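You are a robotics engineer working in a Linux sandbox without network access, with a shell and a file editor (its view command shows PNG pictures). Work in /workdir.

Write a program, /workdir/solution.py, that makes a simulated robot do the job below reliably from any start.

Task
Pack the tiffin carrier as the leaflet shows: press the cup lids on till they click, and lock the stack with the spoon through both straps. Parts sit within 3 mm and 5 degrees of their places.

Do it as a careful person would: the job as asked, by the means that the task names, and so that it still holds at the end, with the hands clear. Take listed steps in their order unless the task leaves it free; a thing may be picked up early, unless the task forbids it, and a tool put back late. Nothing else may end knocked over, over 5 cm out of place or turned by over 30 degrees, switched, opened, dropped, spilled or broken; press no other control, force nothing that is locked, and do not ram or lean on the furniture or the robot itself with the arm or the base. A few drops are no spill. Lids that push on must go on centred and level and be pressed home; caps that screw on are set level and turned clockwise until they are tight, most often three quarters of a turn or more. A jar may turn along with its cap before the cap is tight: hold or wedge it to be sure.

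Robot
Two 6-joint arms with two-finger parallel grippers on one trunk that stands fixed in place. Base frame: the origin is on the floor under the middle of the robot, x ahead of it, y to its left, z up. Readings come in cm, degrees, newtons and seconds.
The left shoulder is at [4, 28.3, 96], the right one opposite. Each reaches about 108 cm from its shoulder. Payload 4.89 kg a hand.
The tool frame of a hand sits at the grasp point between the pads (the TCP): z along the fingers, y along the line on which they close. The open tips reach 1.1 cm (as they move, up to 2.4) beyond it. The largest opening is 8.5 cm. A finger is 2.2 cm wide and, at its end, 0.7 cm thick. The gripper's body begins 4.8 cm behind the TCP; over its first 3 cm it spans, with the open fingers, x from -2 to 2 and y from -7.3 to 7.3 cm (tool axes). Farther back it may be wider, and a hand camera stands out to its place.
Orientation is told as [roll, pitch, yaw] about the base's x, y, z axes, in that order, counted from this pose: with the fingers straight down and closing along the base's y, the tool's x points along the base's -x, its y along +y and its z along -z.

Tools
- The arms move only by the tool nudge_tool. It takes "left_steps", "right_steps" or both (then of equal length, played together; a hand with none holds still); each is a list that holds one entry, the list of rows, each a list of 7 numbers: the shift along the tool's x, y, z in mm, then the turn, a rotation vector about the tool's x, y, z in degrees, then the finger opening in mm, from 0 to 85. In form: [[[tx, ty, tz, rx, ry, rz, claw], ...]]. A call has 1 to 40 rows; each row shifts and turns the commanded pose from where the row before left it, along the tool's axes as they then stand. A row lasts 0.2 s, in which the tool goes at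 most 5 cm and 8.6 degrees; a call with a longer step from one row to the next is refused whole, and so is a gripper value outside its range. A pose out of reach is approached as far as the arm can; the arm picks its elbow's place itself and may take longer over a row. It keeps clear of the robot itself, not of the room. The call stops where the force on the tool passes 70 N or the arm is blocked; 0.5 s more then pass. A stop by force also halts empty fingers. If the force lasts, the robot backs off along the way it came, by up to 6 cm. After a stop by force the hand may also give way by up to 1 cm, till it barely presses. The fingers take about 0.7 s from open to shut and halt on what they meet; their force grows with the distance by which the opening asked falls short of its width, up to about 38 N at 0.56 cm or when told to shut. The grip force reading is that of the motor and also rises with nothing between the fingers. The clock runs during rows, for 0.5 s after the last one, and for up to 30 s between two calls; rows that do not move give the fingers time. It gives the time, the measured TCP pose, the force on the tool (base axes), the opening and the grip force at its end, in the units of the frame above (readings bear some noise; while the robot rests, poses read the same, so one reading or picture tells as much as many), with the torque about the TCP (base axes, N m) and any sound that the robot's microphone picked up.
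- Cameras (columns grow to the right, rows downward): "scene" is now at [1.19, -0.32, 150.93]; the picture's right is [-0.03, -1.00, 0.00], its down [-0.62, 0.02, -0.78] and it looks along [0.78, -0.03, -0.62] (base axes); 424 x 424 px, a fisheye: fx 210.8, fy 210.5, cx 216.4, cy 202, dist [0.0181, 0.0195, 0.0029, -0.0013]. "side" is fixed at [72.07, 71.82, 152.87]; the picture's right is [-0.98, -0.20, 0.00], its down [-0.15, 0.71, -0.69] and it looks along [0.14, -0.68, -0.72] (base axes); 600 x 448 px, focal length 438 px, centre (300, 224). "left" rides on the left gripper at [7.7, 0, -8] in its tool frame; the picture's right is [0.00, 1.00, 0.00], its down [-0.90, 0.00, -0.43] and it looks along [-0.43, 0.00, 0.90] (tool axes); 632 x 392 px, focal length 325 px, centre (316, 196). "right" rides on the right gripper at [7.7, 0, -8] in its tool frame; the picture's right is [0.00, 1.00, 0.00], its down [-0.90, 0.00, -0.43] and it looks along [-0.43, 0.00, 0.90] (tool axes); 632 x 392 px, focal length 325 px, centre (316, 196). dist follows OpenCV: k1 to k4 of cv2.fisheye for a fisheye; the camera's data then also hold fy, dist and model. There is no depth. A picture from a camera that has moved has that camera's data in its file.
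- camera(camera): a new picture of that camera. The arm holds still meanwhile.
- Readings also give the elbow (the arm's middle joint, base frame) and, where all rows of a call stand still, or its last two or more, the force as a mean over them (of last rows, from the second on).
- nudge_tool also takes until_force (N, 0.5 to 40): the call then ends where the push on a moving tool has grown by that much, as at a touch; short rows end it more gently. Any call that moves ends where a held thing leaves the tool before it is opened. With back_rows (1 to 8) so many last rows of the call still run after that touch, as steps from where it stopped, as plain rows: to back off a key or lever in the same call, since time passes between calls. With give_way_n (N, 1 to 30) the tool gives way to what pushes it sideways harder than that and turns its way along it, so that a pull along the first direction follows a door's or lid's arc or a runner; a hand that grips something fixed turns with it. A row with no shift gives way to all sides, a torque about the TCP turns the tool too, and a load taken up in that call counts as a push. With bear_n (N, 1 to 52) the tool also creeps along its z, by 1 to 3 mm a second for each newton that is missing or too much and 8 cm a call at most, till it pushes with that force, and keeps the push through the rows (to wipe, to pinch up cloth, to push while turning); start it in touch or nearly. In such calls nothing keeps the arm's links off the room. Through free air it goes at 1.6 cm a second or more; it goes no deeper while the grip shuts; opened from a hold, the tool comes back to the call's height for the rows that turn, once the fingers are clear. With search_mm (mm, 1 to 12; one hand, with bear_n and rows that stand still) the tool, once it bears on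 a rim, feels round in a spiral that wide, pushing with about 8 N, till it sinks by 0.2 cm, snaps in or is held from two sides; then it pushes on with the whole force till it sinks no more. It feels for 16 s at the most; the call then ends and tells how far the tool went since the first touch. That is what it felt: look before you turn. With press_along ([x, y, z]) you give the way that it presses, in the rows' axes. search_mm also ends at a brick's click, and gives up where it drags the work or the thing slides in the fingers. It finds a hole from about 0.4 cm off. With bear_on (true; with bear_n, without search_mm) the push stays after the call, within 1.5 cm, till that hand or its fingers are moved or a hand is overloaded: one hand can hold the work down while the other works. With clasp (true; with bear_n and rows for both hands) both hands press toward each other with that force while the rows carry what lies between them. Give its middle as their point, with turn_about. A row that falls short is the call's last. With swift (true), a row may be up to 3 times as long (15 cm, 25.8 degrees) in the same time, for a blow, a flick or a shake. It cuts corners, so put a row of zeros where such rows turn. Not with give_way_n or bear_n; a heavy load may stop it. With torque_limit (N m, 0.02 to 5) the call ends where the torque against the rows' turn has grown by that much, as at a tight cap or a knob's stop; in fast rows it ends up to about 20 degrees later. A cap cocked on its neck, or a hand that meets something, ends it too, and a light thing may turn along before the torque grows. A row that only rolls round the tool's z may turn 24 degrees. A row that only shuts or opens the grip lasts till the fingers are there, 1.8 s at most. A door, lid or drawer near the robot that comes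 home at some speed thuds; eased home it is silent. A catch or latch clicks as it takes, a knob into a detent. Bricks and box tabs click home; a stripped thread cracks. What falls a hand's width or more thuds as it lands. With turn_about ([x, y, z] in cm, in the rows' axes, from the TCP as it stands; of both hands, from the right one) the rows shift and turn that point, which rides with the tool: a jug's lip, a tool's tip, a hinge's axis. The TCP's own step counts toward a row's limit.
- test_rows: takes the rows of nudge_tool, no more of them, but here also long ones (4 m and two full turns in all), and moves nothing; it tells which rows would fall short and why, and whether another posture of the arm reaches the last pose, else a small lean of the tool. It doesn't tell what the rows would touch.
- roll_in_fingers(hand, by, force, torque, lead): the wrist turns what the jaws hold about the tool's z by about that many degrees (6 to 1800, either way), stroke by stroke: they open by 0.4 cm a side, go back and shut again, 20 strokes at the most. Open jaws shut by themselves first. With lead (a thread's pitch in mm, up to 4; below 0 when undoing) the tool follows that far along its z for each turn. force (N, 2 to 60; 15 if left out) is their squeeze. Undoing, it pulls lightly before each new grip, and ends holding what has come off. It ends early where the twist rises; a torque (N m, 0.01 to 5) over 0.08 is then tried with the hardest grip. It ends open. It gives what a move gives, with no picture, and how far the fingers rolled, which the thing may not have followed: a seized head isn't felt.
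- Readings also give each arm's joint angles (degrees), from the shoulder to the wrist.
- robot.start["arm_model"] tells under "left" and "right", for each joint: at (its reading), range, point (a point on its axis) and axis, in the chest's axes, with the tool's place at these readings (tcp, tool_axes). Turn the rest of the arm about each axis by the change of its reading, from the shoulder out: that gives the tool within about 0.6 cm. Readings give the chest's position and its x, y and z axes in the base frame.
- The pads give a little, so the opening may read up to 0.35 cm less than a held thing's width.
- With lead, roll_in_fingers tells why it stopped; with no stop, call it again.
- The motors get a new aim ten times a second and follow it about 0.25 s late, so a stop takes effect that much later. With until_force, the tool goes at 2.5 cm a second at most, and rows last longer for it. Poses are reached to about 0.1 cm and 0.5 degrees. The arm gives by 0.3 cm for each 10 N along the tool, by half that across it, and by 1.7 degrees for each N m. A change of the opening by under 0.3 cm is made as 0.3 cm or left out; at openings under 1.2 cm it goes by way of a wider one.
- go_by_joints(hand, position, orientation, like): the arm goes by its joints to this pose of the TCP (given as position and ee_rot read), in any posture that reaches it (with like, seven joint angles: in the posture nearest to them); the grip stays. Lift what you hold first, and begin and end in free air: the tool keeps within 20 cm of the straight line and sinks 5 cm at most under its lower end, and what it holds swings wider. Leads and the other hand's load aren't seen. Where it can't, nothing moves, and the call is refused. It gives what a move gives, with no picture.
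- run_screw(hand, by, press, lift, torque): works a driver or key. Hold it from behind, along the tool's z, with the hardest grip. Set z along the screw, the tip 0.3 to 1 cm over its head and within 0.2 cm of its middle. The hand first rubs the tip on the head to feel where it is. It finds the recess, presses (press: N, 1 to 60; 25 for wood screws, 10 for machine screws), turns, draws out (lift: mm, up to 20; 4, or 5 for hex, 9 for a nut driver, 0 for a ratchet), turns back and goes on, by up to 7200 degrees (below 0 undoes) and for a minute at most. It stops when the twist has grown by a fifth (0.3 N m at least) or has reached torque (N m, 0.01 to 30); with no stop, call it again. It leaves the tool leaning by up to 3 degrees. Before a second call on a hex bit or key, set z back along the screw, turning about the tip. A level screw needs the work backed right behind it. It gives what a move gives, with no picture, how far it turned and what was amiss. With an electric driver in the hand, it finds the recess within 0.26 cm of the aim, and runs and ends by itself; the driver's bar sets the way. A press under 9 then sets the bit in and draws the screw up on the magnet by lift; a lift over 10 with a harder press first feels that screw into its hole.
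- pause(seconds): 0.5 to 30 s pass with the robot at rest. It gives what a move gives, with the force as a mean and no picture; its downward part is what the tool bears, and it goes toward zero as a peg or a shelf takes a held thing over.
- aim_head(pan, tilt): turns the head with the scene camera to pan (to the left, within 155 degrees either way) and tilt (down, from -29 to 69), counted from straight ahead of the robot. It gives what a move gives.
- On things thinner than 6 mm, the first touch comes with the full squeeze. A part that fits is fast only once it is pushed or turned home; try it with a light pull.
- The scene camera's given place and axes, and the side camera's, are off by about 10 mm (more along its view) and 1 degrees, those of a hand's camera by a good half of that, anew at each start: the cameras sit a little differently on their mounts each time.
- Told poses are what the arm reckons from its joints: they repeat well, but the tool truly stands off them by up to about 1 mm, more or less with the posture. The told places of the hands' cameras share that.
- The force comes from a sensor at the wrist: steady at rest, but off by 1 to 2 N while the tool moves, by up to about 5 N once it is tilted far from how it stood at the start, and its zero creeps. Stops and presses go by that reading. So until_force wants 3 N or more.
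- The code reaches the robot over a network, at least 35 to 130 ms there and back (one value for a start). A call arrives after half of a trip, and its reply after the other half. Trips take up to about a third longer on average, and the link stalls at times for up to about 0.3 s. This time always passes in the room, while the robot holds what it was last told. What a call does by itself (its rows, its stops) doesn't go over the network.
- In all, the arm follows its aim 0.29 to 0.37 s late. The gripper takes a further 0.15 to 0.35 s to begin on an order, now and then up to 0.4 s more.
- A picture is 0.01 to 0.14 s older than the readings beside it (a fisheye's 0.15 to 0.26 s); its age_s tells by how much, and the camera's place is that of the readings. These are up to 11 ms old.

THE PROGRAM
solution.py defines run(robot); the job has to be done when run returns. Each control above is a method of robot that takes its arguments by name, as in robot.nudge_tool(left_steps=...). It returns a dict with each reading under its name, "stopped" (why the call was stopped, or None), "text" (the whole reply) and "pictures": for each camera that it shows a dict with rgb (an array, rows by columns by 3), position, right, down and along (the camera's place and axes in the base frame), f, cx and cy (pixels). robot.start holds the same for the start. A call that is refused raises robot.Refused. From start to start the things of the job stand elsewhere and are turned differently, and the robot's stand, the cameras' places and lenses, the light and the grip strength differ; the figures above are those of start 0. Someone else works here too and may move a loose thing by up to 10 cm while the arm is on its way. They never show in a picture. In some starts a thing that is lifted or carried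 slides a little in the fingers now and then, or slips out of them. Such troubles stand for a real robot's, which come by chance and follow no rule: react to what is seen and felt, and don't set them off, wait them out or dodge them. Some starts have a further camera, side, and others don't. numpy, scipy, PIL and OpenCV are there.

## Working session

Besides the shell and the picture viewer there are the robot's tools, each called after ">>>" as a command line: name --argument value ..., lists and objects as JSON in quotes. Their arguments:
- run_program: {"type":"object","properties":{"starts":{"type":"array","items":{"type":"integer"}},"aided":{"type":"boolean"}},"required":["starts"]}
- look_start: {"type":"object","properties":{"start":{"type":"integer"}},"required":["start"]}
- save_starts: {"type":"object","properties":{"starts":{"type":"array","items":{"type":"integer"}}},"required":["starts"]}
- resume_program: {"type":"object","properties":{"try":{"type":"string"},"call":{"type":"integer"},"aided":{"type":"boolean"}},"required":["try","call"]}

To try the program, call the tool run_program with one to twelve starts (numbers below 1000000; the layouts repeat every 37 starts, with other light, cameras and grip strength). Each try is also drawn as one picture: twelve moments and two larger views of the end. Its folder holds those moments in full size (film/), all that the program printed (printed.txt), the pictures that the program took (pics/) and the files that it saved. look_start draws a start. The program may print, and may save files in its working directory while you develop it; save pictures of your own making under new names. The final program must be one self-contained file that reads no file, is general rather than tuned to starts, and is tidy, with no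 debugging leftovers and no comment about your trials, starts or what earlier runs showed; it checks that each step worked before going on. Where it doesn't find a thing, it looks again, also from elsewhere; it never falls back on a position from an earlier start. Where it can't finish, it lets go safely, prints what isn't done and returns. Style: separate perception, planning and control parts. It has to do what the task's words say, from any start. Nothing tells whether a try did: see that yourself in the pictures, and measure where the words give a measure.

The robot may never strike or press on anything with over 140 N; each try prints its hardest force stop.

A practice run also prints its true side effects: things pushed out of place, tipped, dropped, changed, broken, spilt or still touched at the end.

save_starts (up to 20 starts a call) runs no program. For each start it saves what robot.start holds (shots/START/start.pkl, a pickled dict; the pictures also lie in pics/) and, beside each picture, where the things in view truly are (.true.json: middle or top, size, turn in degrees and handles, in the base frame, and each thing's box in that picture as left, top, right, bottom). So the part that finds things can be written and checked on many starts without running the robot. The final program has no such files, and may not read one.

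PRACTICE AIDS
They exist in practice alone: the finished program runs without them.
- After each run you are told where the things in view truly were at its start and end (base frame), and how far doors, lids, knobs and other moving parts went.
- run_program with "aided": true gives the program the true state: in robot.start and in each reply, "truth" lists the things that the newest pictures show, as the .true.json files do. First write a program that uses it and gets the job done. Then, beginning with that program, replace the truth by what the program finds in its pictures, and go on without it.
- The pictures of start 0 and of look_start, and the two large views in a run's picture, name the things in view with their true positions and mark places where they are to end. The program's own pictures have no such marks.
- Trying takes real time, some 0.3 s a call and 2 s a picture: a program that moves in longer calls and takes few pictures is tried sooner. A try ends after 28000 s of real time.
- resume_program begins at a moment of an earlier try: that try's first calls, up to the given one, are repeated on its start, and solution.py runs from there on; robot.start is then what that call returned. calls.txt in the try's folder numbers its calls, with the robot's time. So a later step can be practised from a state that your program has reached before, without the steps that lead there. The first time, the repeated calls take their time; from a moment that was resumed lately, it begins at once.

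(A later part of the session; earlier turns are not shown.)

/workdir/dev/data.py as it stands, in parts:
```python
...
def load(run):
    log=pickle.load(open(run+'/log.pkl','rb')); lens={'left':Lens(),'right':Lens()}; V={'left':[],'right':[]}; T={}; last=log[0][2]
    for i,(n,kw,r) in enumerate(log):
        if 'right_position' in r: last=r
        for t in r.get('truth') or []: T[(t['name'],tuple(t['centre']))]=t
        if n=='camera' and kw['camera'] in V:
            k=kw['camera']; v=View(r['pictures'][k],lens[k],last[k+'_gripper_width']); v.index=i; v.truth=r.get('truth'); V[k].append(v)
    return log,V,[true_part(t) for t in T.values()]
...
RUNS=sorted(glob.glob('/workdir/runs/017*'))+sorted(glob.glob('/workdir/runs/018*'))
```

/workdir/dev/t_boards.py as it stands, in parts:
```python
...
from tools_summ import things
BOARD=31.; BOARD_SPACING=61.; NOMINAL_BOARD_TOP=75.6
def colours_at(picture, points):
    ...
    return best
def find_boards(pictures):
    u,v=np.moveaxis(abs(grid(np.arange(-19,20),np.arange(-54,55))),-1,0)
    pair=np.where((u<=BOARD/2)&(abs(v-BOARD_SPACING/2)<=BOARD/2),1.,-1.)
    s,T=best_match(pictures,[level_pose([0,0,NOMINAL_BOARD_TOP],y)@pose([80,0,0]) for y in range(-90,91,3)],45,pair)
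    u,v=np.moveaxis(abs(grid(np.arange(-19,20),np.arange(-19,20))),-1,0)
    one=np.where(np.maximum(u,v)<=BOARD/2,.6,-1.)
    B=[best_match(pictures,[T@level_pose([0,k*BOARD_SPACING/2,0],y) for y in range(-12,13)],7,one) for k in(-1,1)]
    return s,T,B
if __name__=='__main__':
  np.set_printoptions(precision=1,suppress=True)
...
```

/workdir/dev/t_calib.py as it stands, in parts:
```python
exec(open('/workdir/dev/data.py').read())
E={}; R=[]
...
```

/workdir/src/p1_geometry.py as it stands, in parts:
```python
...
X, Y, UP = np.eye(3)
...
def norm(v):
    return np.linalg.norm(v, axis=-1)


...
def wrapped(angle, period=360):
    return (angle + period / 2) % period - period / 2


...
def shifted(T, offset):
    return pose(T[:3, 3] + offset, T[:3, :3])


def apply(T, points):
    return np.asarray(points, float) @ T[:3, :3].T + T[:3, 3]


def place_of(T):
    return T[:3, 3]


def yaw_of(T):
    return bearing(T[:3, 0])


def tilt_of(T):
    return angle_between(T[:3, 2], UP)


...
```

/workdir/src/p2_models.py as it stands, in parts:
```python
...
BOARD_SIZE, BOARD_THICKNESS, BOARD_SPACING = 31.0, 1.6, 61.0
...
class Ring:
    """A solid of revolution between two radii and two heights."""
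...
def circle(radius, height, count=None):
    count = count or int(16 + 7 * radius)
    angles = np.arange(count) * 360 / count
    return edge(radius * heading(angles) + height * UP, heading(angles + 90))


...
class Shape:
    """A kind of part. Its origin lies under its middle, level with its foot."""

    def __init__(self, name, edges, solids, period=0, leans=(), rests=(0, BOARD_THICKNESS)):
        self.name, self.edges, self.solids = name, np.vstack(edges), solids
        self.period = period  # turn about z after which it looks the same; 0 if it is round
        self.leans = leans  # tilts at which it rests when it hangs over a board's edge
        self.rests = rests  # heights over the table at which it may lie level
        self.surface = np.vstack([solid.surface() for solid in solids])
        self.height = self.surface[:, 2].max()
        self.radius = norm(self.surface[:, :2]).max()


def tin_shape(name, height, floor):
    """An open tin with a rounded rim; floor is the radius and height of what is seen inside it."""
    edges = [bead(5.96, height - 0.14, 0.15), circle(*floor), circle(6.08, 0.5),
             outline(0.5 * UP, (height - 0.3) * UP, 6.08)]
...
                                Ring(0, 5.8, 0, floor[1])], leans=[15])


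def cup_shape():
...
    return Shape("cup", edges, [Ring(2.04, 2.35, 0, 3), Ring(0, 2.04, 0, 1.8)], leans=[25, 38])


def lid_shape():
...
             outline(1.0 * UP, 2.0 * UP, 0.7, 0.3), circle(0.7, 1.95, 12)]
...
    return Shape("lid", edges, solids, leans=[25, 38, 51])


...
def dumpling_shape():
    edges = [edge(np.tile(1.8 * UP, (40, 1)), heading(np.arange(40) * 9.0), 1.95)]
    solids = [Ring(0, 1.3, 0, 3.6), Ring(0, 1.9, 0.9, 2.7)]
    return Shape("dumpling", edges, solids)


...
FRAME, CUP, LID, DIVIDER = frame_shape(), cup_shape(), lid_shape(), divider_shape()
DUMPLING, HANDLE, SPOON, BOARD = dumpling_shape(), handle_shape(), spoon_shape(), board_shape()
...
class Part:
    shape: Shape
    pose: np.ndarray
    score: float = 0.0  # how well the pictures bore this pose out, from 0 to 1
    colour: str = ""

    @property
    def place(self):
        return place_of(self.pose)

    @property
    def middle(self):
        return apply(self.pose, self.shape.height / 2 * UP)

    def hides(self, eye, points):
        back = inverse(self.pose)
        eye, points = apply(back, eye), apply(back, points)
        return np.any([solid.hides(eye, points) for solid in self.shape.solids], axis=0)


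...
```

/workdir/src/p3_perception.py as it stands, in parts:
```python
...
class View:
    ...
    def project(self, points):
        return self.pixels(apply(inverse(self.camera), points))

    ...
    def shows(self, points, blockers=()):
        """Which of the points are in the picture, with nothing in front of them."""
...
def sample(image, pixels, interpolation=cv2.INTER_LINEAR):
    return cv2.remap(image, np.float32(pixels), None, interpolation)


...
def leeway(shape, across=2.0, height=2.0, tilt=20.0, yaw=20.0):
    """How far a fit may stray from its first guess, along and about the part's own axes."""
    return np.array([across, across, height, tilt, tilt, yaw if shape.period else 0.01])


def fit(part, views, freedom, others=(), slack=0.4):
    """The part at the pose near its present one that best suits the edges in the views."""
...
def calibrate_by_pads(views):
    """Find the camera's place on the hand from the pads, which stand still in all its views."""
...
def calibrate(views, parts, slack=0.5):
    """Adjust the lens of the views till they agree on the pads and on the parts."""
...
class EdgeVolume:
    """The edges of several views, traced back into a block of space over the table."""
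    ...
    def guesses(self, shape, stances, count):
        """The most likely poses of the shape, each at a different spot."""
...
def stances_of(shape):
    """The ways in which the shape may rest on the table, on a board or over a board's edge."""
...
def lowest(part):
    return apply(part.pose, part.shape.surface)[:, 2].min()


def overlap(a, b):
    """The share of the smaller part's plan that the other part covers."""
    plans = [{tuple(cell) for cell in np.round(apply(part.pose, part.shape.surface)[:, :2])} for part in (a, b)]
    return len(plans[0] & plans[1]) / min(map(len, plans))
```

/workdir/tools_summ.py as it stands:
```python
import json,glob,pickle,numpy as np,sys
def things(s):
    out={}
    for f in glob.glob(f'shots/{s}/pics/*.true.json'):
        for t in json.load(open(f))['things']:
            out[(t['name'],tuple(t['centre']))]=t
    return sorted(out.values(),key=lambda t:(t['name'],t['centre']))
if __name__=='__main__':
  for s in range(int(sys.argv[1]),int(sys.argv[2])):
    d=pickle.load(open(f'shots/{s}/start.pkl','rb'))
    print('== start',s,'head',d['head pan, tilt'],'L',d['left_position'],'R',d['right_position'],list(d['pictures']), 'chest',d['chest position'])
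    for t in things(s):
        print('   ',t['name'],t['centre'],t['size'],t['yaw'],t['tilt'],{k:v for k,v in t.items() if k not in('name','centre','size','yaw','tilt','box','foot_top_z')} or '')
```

```bash
cd /workdir; python - <<'EOF'
s=open('src/p2_models.py').read()
s=s.replace("period=0, leans=(), rests=(0, BOARD_THICKNESS)):","period=0, leans=(), rests=(0, BOARD_THICKNESS),\n                 patch=None, food=False):")
s=s.replace("        self.surface = np.vstack([solid","        self.patch, self.food = patch, food  # a circle on its top, and whether that shows food or steel\n        self.surface = np.vstack([solid")
s=s.replace("Ring(0, 5.8, 0, floor[1])], leans=[15])","Ring(0, 5.8, 0, floor[1])],\n                 leans=[15], patch=circle(3, floor[1]), food=floor[1] > 1)")
s=s.replace("leans=[25, 38])","leans=[25, 38],\n                 patch=circle(0.8, 1.9), food=True)").replace("leans=[25, 38, 51])","leans=[25, 38, 51], patch=circle(1.7, 0.75))").replace('Shape("dumpling", edges, solids)','Shape("dumpling", edges, solids, patch=circle(0.7, 3.6), food=True)')
open('src/p2_models.py','w').write(s)
s=open('src/p3_perception.py').read()
s+='''

def patch_colour(part, views):
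    """The colour of the part's top, or None if no view shows it."""
    points = apply(part.pose, part.shape.patch[:, :3])
    colours = np.vstack([sample(view.rgb, view.project(points)[None])[0][view.shows(points, [part])]
                         for view in views])
    return np.median(colours, axis=0) + 4 if len(colours) else None


def looks_right(part, views):
    """Food must be coloured and steel must be grey."""
    colour = None if part.shape.patch is None else patch_colour(part, views)
    if colour is None:
        return True
    saturation = np.log(colour.max() / colour.min())
    return saturation > 0.5 if part.shape.food else saturation < 0.5


def find_parts(wanted, views, centre, half_size, known=(), tolerance=0.5):
    """Look for the wanted shapes within half_size of centre, a pose on the table top."""
    volume = EdgeVolume(views, centre, half_size, 9)
    candidates = []
    for shape in dict.fromkeys(wanted):
        for guess in volume.guesses(shape, stances_of(shape), 2 * wanted.count(shape) + 5):
            part = fit(Part(shape, guess), views, leeway(shape), known, slack=0.5)
            rest = lowest(part) - place_of(centre)[2]
            if min(abs(rest - np.array([0, *shape.rests]))) < tolerance and looks_right(part, views):
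                candidates.append(part)
    found, missing = [], list(wanted)
    for part in sorted(candidates, key=lambda part: (part.shape is DUMPLING, -part.score)):
        if part.shape in missing and part.score > 0.3 and all(overlap(part, other) < 0.3 for other in [*found, *known]):
            found.append(part)
            missing.remove(part.shape)
        else: REJ.append(part)
    return found
REJ=[]
'''
open('src/p3_perception.py','w').write(s)
EOF
cat > dev/t_find.py <<'EOF'
exec(open('/workdir/dev/data.py').read())
src=open('dev/t_boards.py').read(); ns=dict(globals()); exec(src[src.index('BOARD=31'):src.index("if __name__")],ns)
SMALL=[CUP]*3+[LID]*3+[DUMPLING]*3+[DIVIDER,HANDLE,SPOON]; TINS=[DEEP_TIN]*2+[BREAD_TIN,COVER]
E={}
for run in RUNS[int(sys.argv[1])::2]:
    log,V,P=load(run); _,T,B=ns['find_boards']([p for k,p in log[0][2]['pictures'].items() if k!='side'])
    for W in V.values():
        if W: calibrate_by_pads(W)
    allv=sorted(V['left']+V['right'],key=lambda v:v.index); out=[]; t=time.time(); F=[]
    for W,c,half,shapes in ((allv[:8],B[0][1],32,SMALL),(allv[8:16],B[1][1],36,TINS)):
        c=shifted(c,-1.6*UP)
        calibrate(W,find_parts([s for s in shapes if s in(CUP,HANDLE,*TINS)],W,c,half,tolerance=1.5))
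        REJ.clear(); f=find_parts(shapes,W,c,half); calibrate(W,[p for p in f if p.shape is not DUMPLING],.2); F+=[fit(p,W,leeway(p.shape),[q for q in f if q is not p],.2) for p in f]
        out+=['%s %d'%(r.shape.name[:4],r.score*100) for r in REJ if r.score>.4 and all(overlap(r,o)<.3 for o in f)]
    W=allv[6:8]+allv[14:16]; f=find_parts([FRAME],W,shifted(T,-1.6*UP),26); F+=f
    s=''
    for p in P:
        m=[q for q in F if q.shape is p.shape and norm(q.middle[:2]-p.centre[:2])<2]
        if not m: s+=f' MISS {p.shape.name} {p.tilt}'; continue
        q=m[0]; F.remove(q); e=[*(q.place-p.place),tilt_of(q.pose)-p.tilt,wrapped(yaw_of(q.pose)-yaw_of(p.pose),p.shape.period or .001),q.score]
        if p.shape.patch is not None: c=patch_colour(q,allv); e+=[np.log(c.max()/c.min())]
        if p.tilt<3: E.setdefault(p.shape.name,[]).append(e)
        else: s+=f' [{p.shape.name[:4]} {p.tilt} {tilt_of(q.pose):.0f} {q.score:.2f}]'
    print(run[18:],s,'| extra',[(q.shape.name,round(float(q.score),2),round(tilt_of(q.pose))) for q in F],'| rej',out,'%.0fs'%(time.time()-t))
for k,e in E.items(): e=np.array(e); print(k[:8].ljust(8),e.mean(0),e.std(0),'min',e.min(0)[5:],'max',e.max(0)[5:])
EOF
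export OMP_NUM_THREADS=1; python dev/t_find.py 0 > /tmp/o0 & python dev/t_find.py 1 > /tmp/o1; wait; cat /tmp/o0 /tmp/o1
```

```text
start0  | extra [('lid', 0.62, 0)] | rej ['spoo 48', 'spoo 46', 'spoo 42', 'spoo 41'] 12s
start22  [cove 15 15 0.66] [divi 22 21 0.45] [dump 141 1 0.66] MISS cup 32 | extra [('lid', 0.57, 0)] | rej [] 11s
start11  [flat 15 15 0.66] [divi 17 16 0.58] MISS spoon 0 | extra [('lid', 0.65, 0), ('spoon', 0.59, 1)] | rej [] 11s
start18  [cove 15 15 0.65] MISS dumpling 0 MISS lid 51 | extra [('lid', 0.56, 0)] | rej ['spoo 45', 'spoo 44', 'spoo 42'] 10s
start21  [divi 20 20 0.50] | extra [('lid', 0.6, 1)] | rej [] 10s
start4  [cove 15 16 0.66] MISS lid 38 | extra [('lid', 0.64, 0)] | rej [] 10s
start6  MISS frame 0 [deep 14 15 0.66] | extra [('lid', 0.62, 1)] | rej ['spoo 52', 'spoo 47'] 10s
start8  MISS cup 36 | extra [('lid', 0.65, 1)] | rej [] 10s
frame    [-0.12 -0.01 -0.03  0.75  7.33  0.44] [ 0.18  0.11  0.15  0.37 32.69  0.09] min [0.32] max [0.61]
deep tin [-0.08 -0.    0.14  0.72 -0.    0.68  0.19] [0.07 0.12 0.16 0.38 0.   0.02 0.06] min [0.64 0.1 ] max [0.73 0.27]
cover    [-0.02 -0.07  0.14  0.62 -0.    0.66  0.18] [0.08 0.09 0.09 0.29 0.   0.02 0.08] min [0.64 0.07] max [0.71 0.27]
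flatbrea [-0.01 -0.05  0.12  0.32 -0.    0.69  0.72] [0.09 0.12 0.16 0.16 0.   0.05 0.06] min [0.59 0.64] max [0.75 0.82]
cup      [ 0.01  0.02 -0.08  0.48  0.    0.68  1.03] [0.04 0.07 0.06 0.28 0.   0.05 0.29] min [0.59 0.6 ] max [0.79 1.52]
divider  [ 0.01  0.01 -0.22  0.99  0.    0.56] [0.05 0.07 0.06 0.24 0.3  0.03] min [0.51] max [0.59]
dumpling [ 0.01  0.01 -0.07  0.44 -0.    0.58  1.02] [0.05 0.08 0.12 0.21 0.   0.06 0.07] min [0.42 0.89] max [0.7  1.14]
handle   [ 0.03  0.02 -0.04  0.44 -0.02  0.75] [0.04 0.07 0.08 0.14 0.14 0.04] min [0.68] max [0.83]
spoon    [ 0.04  0.12 -0.15  3.64 -0.16  0.74] [0.04 0.06 0.08 2.58 0.12 0.04] min [0.7] max [0.83]
lid      [ 0.02  0.01 -0.09  0.4  -0.    0.63  0.17] [0.03 0.06 0.06 0.18 0.   0.04 0.07] min [0.57 0.05] max [0.7 0.3]
start1  | extra [('lid', 0.62, 1)] | rej [] 12s
start10  [divi 24 23 0.61] [lid 38 39 0.48] | extra [('lid', 0.61, 0)] | rej ['spoo 52', 'spoo 51', 'spoo 49'] 12s
start12  [flat 17 16 0.59] [divi 23 23 0.65] | extra [('lid', 0.64, 0)] | rej [] 11s
start2  [divi 21 20 0.61] | extra [('lid', 0.65, 1)] | rej ['spoo 47'] 10s
start3  [flat 17 17 0.63] | extra [('lid', 0.64, 0)] | rej ['spoo 54', 'spoo 53', 'spoo 50'] 10s
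start5  MISS spoon 0 | extra [('lid', 0.48, 43)] | rej [] 10s
start7  MISS spoon 0 [lid 53 53 0.49] | extra [('spoon', 0.55, 8), ('lid', 0.41, 49)] | rej [] 10s
frame    [ -0.08   0.1    0.01   1.1  -24.37   0.35] [ 0.17  0.26  0.1   0.72 38.62  0.05] min [0.31] max [0.44]
deep tin [ 0.02 -0.    0.15  0.75 -0.    0.65  0.21] [0.06 0.11 0.05 0.28 0.   0.03 0.06] min [0.58 0.06] max [0.69 0.33]
cover    [ 0.11 -0.07  0.09  0.47 -0.    0.64  0.18] [0.06 0.16 0.06 0.25 0.   0.03 0.06] min [0.59 0.06] max [0.69 0.26]
flatbrea [ 0.08 -0.06  0.15  0.4   0.    0.66  0.71] [0.04 0.15 0.03 0.1  0.   0.05 0.04] min [0.6  0.64] max [0.74 0.75]
cup      [-0.04 -0.02 -0.08  0.56  0.    0.72  1.  ] [0.06 0.07 0.04 0.3  0.   0.02 0.26] min [0.66 0.62] max [0.76 1.39]
divider  [-0.01 -0.06 -0.14  0.68 -0.1   0.61] [0.07 0.08 0.07 0.11 0.28 0.02] min [0.58] max [0.64]
dumpling [-0.03 -0.02 -0.03  0.35  0.    0.62  1.05] [0.07 0.1  0.1  0.13 0.   0.04 0.08] min [0.53 0.93] max [0.68 1.23]
handle   [ 0.   -0.01 -0.    0.69  0.14  0.77] [0.07 0.11 0.05 0.17 0.12 0.02] min [0.73] max [0.8]
spoon    [-0.02  0.1  -0.08  2.04  0.04  0.79] [0.02 0.13 0.05 1.15 0.15 0.02] min [0.77] max [0.81]
lid      [-0.   -0.02 -0.09  0.52 -0.    0.65  0.17] [0.05 0.11 0.03 0.19 0.   0.02 0.06] min [0.62 0.04] max [0.68 0.3 ]
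```

```bash
cd /workdir; ls; ls src dev runs; wc -l src/*; cat src/p1_geometry.py src/p2_models.py
```

```text
dev
pics
runs
shots
solution.py
src
start0
tools_summ.py
dev:
boards_part.py
calib_test.py
cam.py
data.py
e1.py
e2.py
e3.py
e4.py
e5.py
e6.py
lib0.py
lib1.py
mont.py
o.sh
prof.py
rec.py
survey.py
t_boards.py
t_calib.py
t_find.py
t_hand.py
t_hand2.py
wrap.py
zoom.py

runs:
002_start1
004_start0
005_start6
006_start6
007_start6
008_start0
008_start22
008_start6
008_start7
009_start6
010_start6
011_start6
012_start6
013_start6
014_start6
015_start0
015_start5
015_start6
016_start0
016_start5
016_start6
017_start0
017_start1
017_start22
018_start10
018_start11
018_start12
018_start18
018_start2
018_start21
018_start3
018_start4
018_start5
018_start6
018_start7
018_start8

src:
p1_geometry.py
p2_models.py
p3_perception.py
  108 src/p1_geometry.py
  248 src/p2_models.py
  354 src/p3_perception.py
  710 total
"""Pack the tiffin carrier as its leaflet shows and lock it with the spoon.

The file has six parts: geometry, models of the things and of the robot, perception, planning,
control, and the job that ties them together. Lengths are in cm, angles in degrees, forces in
newtons. A pose is a 4 x 4 matrix.
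"""
import itertools
from dataclasses import dataclass, field

import cv2
import numpy as np
from scipy.spatial.transform import Rotation

# ======================================================================================
# Geometry
# ======================================================================================

X, Y, UP = np.eye(3)
FINGERS_DOWN = np.diag([-1.0, 1.0, -1.0])


def norm(v):
    return np.linalg.norm(v, axis=-1)


def unit(v):
    v = np.asarray(v, float)
    return v / (norm(v)[..., None] + 1e-12)


def heading(angle):
    """Level unit vector(s) at this angle from x."""
    a = np.radians(angle)
    return np.stack([np.cos(a), np.sin(a), np.zeros_like(a)], -1)


def bearing(v):
    return np.degrees(np.arctan2(v[1], v[0]))


def wrapped(angle, period=360):
    return (angle + period / 2) % period - period / 2


def angle_between(a, b):
    return np.degrees(np.arccos(np.clip(unit(a) @ unit(b), -1, 1)))


def rotation(vector):
    return Rotation.from_rotvec(vector, degrees=True).as_matrix()


def rotation_vector(matrix):
    return Rotation.from_matrix(matrix).as_rotvec(degrees=True)


def pose(position=(0, 0, 0), axes=np.eye(3)):
    T = np.eye(4)
    T[:3, :3], T[:3, 3] = axes, position
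    return T


def turned(axis, angle):
    return pose(axes=rotation(unit(axis) * angle))


def level_pose(position, yaw=0.0):
    return pose(position) @ turned(UP, yaw)


def inverse(T):
    return pose(-T[:3, :3].T @ T[:3, 3], T[:3, :3].T)


def shifted(T, offset):
    return pose(T[:3, 3] + offset, T[:3, :3])


def apply(T, points):
    return np.asarray(points, float) @ T[:3, :3].T + T[:3, 3]


def place_of(T):
    return T[:3, 3]


def yaw_of(T):
    return bearing(T[:3, 0])


def tilt_of(T):
    return angle_between(T[:3, 2], UP)


def aligned(T, axis):
    """T, turned about its origin by the least that brings its z onto the axis."""
    swing = unit(np.cross(T[:3, 2], axis)) * angle_between(T[:3, 2], axis)
    return pose(place_of(T), rotation(swing) @ T[:3, :3])


def between(A, B, share):
    swing = rotation_vector(A[:3, :3].T @ B[:3, :3])
    position = (1 - share) * place_of(A) + share * place_of(B)
    return pose(position, A[:3, :3] @ rotation(share * swing))


def grid(*axes):
    return np.stack(np.meshgrid(*axes, indexing="ij"), -1)


# ======================================================================================
# Models: the parts and the robot
# ======================================================================================

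BOARD_SIZE, BOARD_THICKNESS, BOARD_SPACING = 31.0, 1.6, 61.0
SKIN = 0.04  # solids are this much smaller when they hide things, so that their own edges show


class Ring:
    """A solid of revolution between two radii and two heights."""

    def __init__(self, inner, outer, low, high, frame=np.eye(4)):
        self.inner, self.outer, self.low, self.high, self.frame = inner, outer, low, high, frame

    def hides(self, eye, points):
        start = apply(inverse(self.frame), eye)
        ray = (points - eye) @ self.frame[:3, :3]
        ends = (np.array([[self.low + SKIN], [self.high - SKIN]]) - start[2]) / (ray[:, 2] + 1e-9)
        enter, leave = np.maximum(ends.min(0), 0), np.minimum(ends.max(0), 1)
        nearest = np.clip(-(ray[:, :2] @ start[:2]) / (norm(ray[:, :2]) ** 2 + 1e-9), enter, leave)
        radius = norm(start[:2] + np.array([nearest, enter, leave])[..., None] * ray[:, :2])
        outside_bore = radius[1:].max(0) > self.inner + SKIN
        return (enter < leave) & (radius[0] < self.outer - SKIN) & outside_bore

    def surface(self):
        rims = [(self.outer, z) for z in steps(self.low, self.high, 0.7)]
        rims += [(r, self.high) for r in steps(self.inner, self.outer, 0.7)[:-1]]
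        circles = [r * heading(steps(0, 360, 25 / max(r, 0.3))) + z * UP for r, z in rims]
        return apply(self.frame, np.vstack(circles))


class Box:
    def __init__(self, low, high, frame=np.eye(4)):
        self.low, self.high, self.frame = np.minimum(low, high), np.maximum(low, high), frame

    def hides(self, eye, points):
        start = apply(inverse(self.frame), eye)
        ray = (points - eye) @ self.frame[:3, :3]
        ends = (np.array([self.low + SKIN, self.high - SKIN])[:, None] - start) / (ray + 1e-9)
        return np.maximum(ends.min(0).max(1), 0) < np.minimum(ends.max(0).min(1), 1)

    def surface(self):
        points = grid(*(steps(a, b, 0.7) for a, b in zip(self.low, self.high)))
        return apply(self.frame, points.reshape(-1, 3))


def steps(first, last, longest):
    return np.linspace(first, last, int(np.ceil(abs(last - first) / longest - 1e-9)) + 1)


# An edge is an array of samples: a point, the edge's direction there, and a radius. Where the
# radius isn't zero, the edge is the outline of a round body with the point on its axis.

def edge(points, directions, radius=0.0):
    directions = np.broadcast_to(unit(directions), points.shape)
    return np.column_stack([points, directions, np.full(len(points), radius)])


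def circle(radius, height, count=None):
    count = count or int(16 + 7 * radius)
    angles = np.arange(count) * 360 / count
    return edge(radius * heading(angles) + height * UP, heading(angles + 90))


def line(start, end, spacing=0.5, radius=0.0):
    start, run = np.array(start, float), np.subtract(end, start)
    count = max(1, round(norm(run) / spacing))
    return edge(start + np.outer((np.arange(count) + 0.5) / count, run), run, radius)


def polyline(corners, spacing=0.5):
    return np.vstack([line(a, b, spacing) for a, b in zip(corners, corners[1:])])


def rectangle(x0, x1, y0, y1, z, spacing=0.5):
    return polyline([(x0, y0, z), (x1, y0, z), (x1, y1, z), (x0, y1, z), (x0, y0, z)], spacing)


def outline(start, end, radius, spacing=0.5):
    return np.vstack([line(start, end, spacing, radius), line(end, start, spacing, radius)])


def bead(radius, height, thickness):
    """Both outlines of a rolled rim."""
    core = circle(radius, height)
    return np.vstack([edge(core[:, :3], sign * core[:, 3:6], thickness) for sign in (-1, 1)])


def moved(T, samples):
    return np.column_stack([apply(T, samples[:, :3]), samples[:, 3:6] @ T[:3, :3].T, samples[:, 6]])


class Shape:
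    """A kind of part. Its origin lies under its middle, level with its foot."""

    def __init__(self, name, edges, solids, period=0, leans=(), rests=(0, BOARD_THICKNESS),
                 patch=None, food=False):
        self.name, self.edges, self.solids = name, np.vstack(edges), solids
        self.period = period  # turn about z after which it looks the same; 0 if it is round
        self.leans = leans  # tilts at which it rests when it hangs over a board's edge
        self.rests = rests  # heights over the table at which it may lie level
        self.patch, self.food = patch, food  # a circle on its top, and whether that shows food or steel
        self.surface = np.vstack([solid.surface() for solid in solids])
        self.height = self.surface[:, 2].max()
        self.radius = norm(self.surface[:, :2]).max()


def tin_shape(name, height, floor):
    """An open tin with a rounded rim; floor is the radius and height of what is seen inside it."""
    edges = [bead(5.96, height - 0.14, 0.15), circle(*floor), circle(6.08, 0.5),
             outline(0.5 * UP, (height - 0.3) * UP, 6.08)]
    return Shape(name, edges, [Ring(5.8, 6.1, 0.5, height - 0.14), Ring(5.9, 6.02, 0.5, height),
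                                Ring(0, 5.8, 0, floor[1])],
                 leans=[15], patch=circle(3, floor[1]), food=floor[1] > 1)


def cup_shape():
    edges = [circle(2.35, 3), circle(2.04, 3), circle(2.35, 0), outline(0 * UP, 3 * UP, 2.35)]
    return Shape("cup", edges, [Ring(2.04, 2.35, 0, 3), Ring(0, 2.04, 0, 1.8)], leans=[25, 38],
                 patch=circle(0.8, 1.9), food=True)


def lid_shape():
    edges = [circle(2.46, 0.7), circle(0.48, 2.2, 12),
             outline(1.0 * UP, 2.0 * UP, 0.7, 0.3), circle(0.7, 1.95, 12)]
    solids = [Ring(0, 1.9, 0, 0.5), Ring(0, 2.45, 0.5, 0.72), Ring(0, 0.7, 0.72, 1.97),
              Ring(0, 0.5, 1.9, 2.2)]
    return Shape("lid", edges, solids, leans=[25, 38, 51], patch=circle(1.7, 0.75))


def divider_shape():
    edges, solids = [circle(0.6, 3.6, 12), outline(2 * UP, 3.6 * UP, 0.63, 0.4)], [Ring(0, 0.63, 0, 3.6)]
    for angle, y in itertools.product((90, 210, 330), (-0.12, 0.12)):
        side = polyline([(0.7, y, 2), (5.65, y, 2), (5.65, y, 0), (0.7, y, 0)])
        edges.append(moved(turned(UP, angle), side))
    solids += [Box((0, -0.12, 0), (5.65, 0.12, 2), turned(UP, angle)) for angle in (90, 210, 330)]
    return Shape("divider", edges, solids, period=120, leans=[20])


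def dumpling_shape():
    edges = [edge(np.tile(1.8 * UP, (40, 1)), heading(np.arange(40) * 9.0), 1.95)]
    solids = [Ring(0, 1.3, 0, 3.6), Ring(0, 1.9, 0.9, 2.7)]
    return Shape("dumpling", edges, solids, patch=circle(0.7, 3.6), food=True)


def frame_shape():
    edges = [circle(6.27, 0.95), circle(5.82, 0.95), circle(6.25, 0)]
    solids = [Ring(0, 6.25, 0, 0.4), Ring(5.82, 6.25, 0, 0.95)]
    for sign in (-1, 1):
        for x in (6.25 * sign, 6.55 * sign):
            edges.append(polyline([(x, -1, 1), (x, -1, 17.9), (x, -0.55, 18.5), (x, 0.55, 18.5),
                                   (x, 1, 17.9), (x, 1, 1)], 0.7))
        solids.append(Box((6.25 * sign, -1, 0), (6.55 * sign, 1, 18.5)))
    return Shape("frame", edges, solids, period=180, rests=[0])


def handle_shape():
    along_x = pose([0, 0, 4.7]) @ turned(Y, 90)
    edges = [rectangle(-7.4, 7.4, -1.7, 1.7, 0.3), outline((-3, 0, 4.7), (3, 0, 4.7), 0.8),
             *(rectangle(x - 0.22, x + 0.22, -1.15, 1.15, 0.3) for x in (-6.4, 6.4))]
    solids = [Box((-7.4, -1.7, 0), (7.4, 1.7, 0.3)), Ring(0, 0.8, -3, 3, along_x)]
    return Shape("handle", edges, solids, period=180, rests=(0, 1.6, 2.4))


def spoon_shape():
    angles = np.linspace(-150, 150, 24)
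    bowl = edge(heading(angles) * [2.13, 1.6, 0] + [8.62, 0, 0.3], heading(angles + 90) * [2.13, 1.6, 0])
    stem = polyline([(6.4, -0.5, 0.3), (-9.55, -0.5, 0.3), (-10.75, -0.2, 0.3), (-10.75, 0.2, 0.3),
                     (-9.55, 0.5, 0.3), (6.4, 0.5, 0.3)])
    solids = [Box((-10.75, -0.5, 0), (6.5, 0.5, 0.3)), Ring(0, 1.6, 0, 0.3, pose([8.62, 0, 0]))]
    return Shape("spoon", [stem, bowl], solids, period=360, rests=(0.2, 1.8, 2.8))


def board_shape():
    half = 15.5
    edges = [rectangle(-half, half, -half, half, 1.6, 1.0)]
    return Shape("board", edges, [Box((-half, -half, 1.5), (half, half, 1.6))], period=90, rests=[0])


FRAME, CUP, LID, DIVIDER = frame_shape(), cup_shape(), lid_shape(), divider_shape()
DUMPLING, HANDLE, SPOON, BOARD = dumpling_shape(), handle_shape(), spoon_shape(), board_shape()
DEEP_TIN = tin_shape("deep tin", 6.0, (5.7, 0.45))
BREAD_TIN = tin_shape("flatbread tin", 3.6, (5.56, 1.1))
COVER = tin_shape("cover", 2.0, (5.7, 0.45))


@dataclass(eq=False)
class Part:
    shape: Shape
    pose: np.ndarray
    score: float = 0.0  # how well the pictures bore this pose out, from 0 to 1
    colour: str = ""

    @property
    def place(self):
        return place_of(self.pose)

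    @property
    def middle(self):
        return apply(self.pose, self.shape.height / 2 * UP)

    def hides(self, eye, points):
        back = inverse(self.pose)
        eye, points = apply(back, eye), apply(back, points)
        return np.any([solid.hides(eye, points) for solid in self.shape.solids], axis=0)


# The robot. MOUNT is the pose of a hand's camera in the tool frame.

ARM_BASE = {"left": np.array([6.0, 42.0, 96.0]), "right": np.array([6.0, -42.0, 96.0])}
MOUNT = pose([7.7, 0, -8], np.array([[0, 1, 0], [-0.9027, 0, -0.4303], [-0.4303, 0, 0.9027]]).T)
WIDE_OPEN = 8.5


def fingertip(width):
    """How far the fingertips reach beyond the TCP at this opening."""
    return np.sqrt(5.75 ** 2 - (width / 2 - 0.57) ** 2) - 3.3


def finger_boxes(width):
    """Boxes round the finger on the +y side: half its size in x, then its span in y and z."""
    inner, tip, share = width / 2, fingertip(width), width / WIDE_OPEN
    knee_y, knee_z = 6.3 + share, -6.35 - 2.4 * share
    boxes = [(1.1, inner, inner + 0.8, tip - 3.75, tip),
             (1.1, inner, inner + 1.35, tip - 3.9, tip - 0.5),
             (1.4, inner, inner + 3.1, tip - 5.7, tip - 3.9),
             (1.95, min(inner, 1.0), inner + 1.4, -8.5, tip - 3.9)]
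    for k in range(3):
        boxes.append((1.5, 0, np.interp(k + 1, (0, 3), (inner + 3.1, knee_y)),
                      knee_z - 1.2, np.interp(k, (0, 3), (tip - 4.6, knee_z + 0.9))))
    return [((-x, y0, z0), (x, y1, z1)) for x, y0, y1, z0, z1 in boxes]


def pad_edges(width):
    """The edges of the pads that the hand's camera sees, and a step to the bright side of each."""
    face, tip = width / 2, fingertip(width)
    near, far, root = face + 0.15, face + 0.68, tip - 3.79
    edges = [(line((1.1, near, root), (1.1, near, tip - 0.5), 0.2), Y),
             (line((1.1, far, root), (1.1, far, tip - 1.3), 0.2), -Y),
             (line((1.1, near + 0.1, root), (1.1, far - 0.1, root), 0.04), UP),
             (line((-1.1, face, root), (-1.1, face, tip - 0.5), 0.2), -X),
             (line((-0.6, face, tip), (0.6, face, tip), 0.08), UP)]
    samples = np.vstack([samples for samples, _ in edges])
    brighter = np.vstack([np.tile(0.1 * way, (len(samples), 1)) for samples, way in edges])
    mirror = np.diag([1.0, -1.0, 1.0, 1.0])
    return np.vstack([samples, moved(mirror, samples)]), np.vstack([brighter, apply(mirror, brighter)])
```

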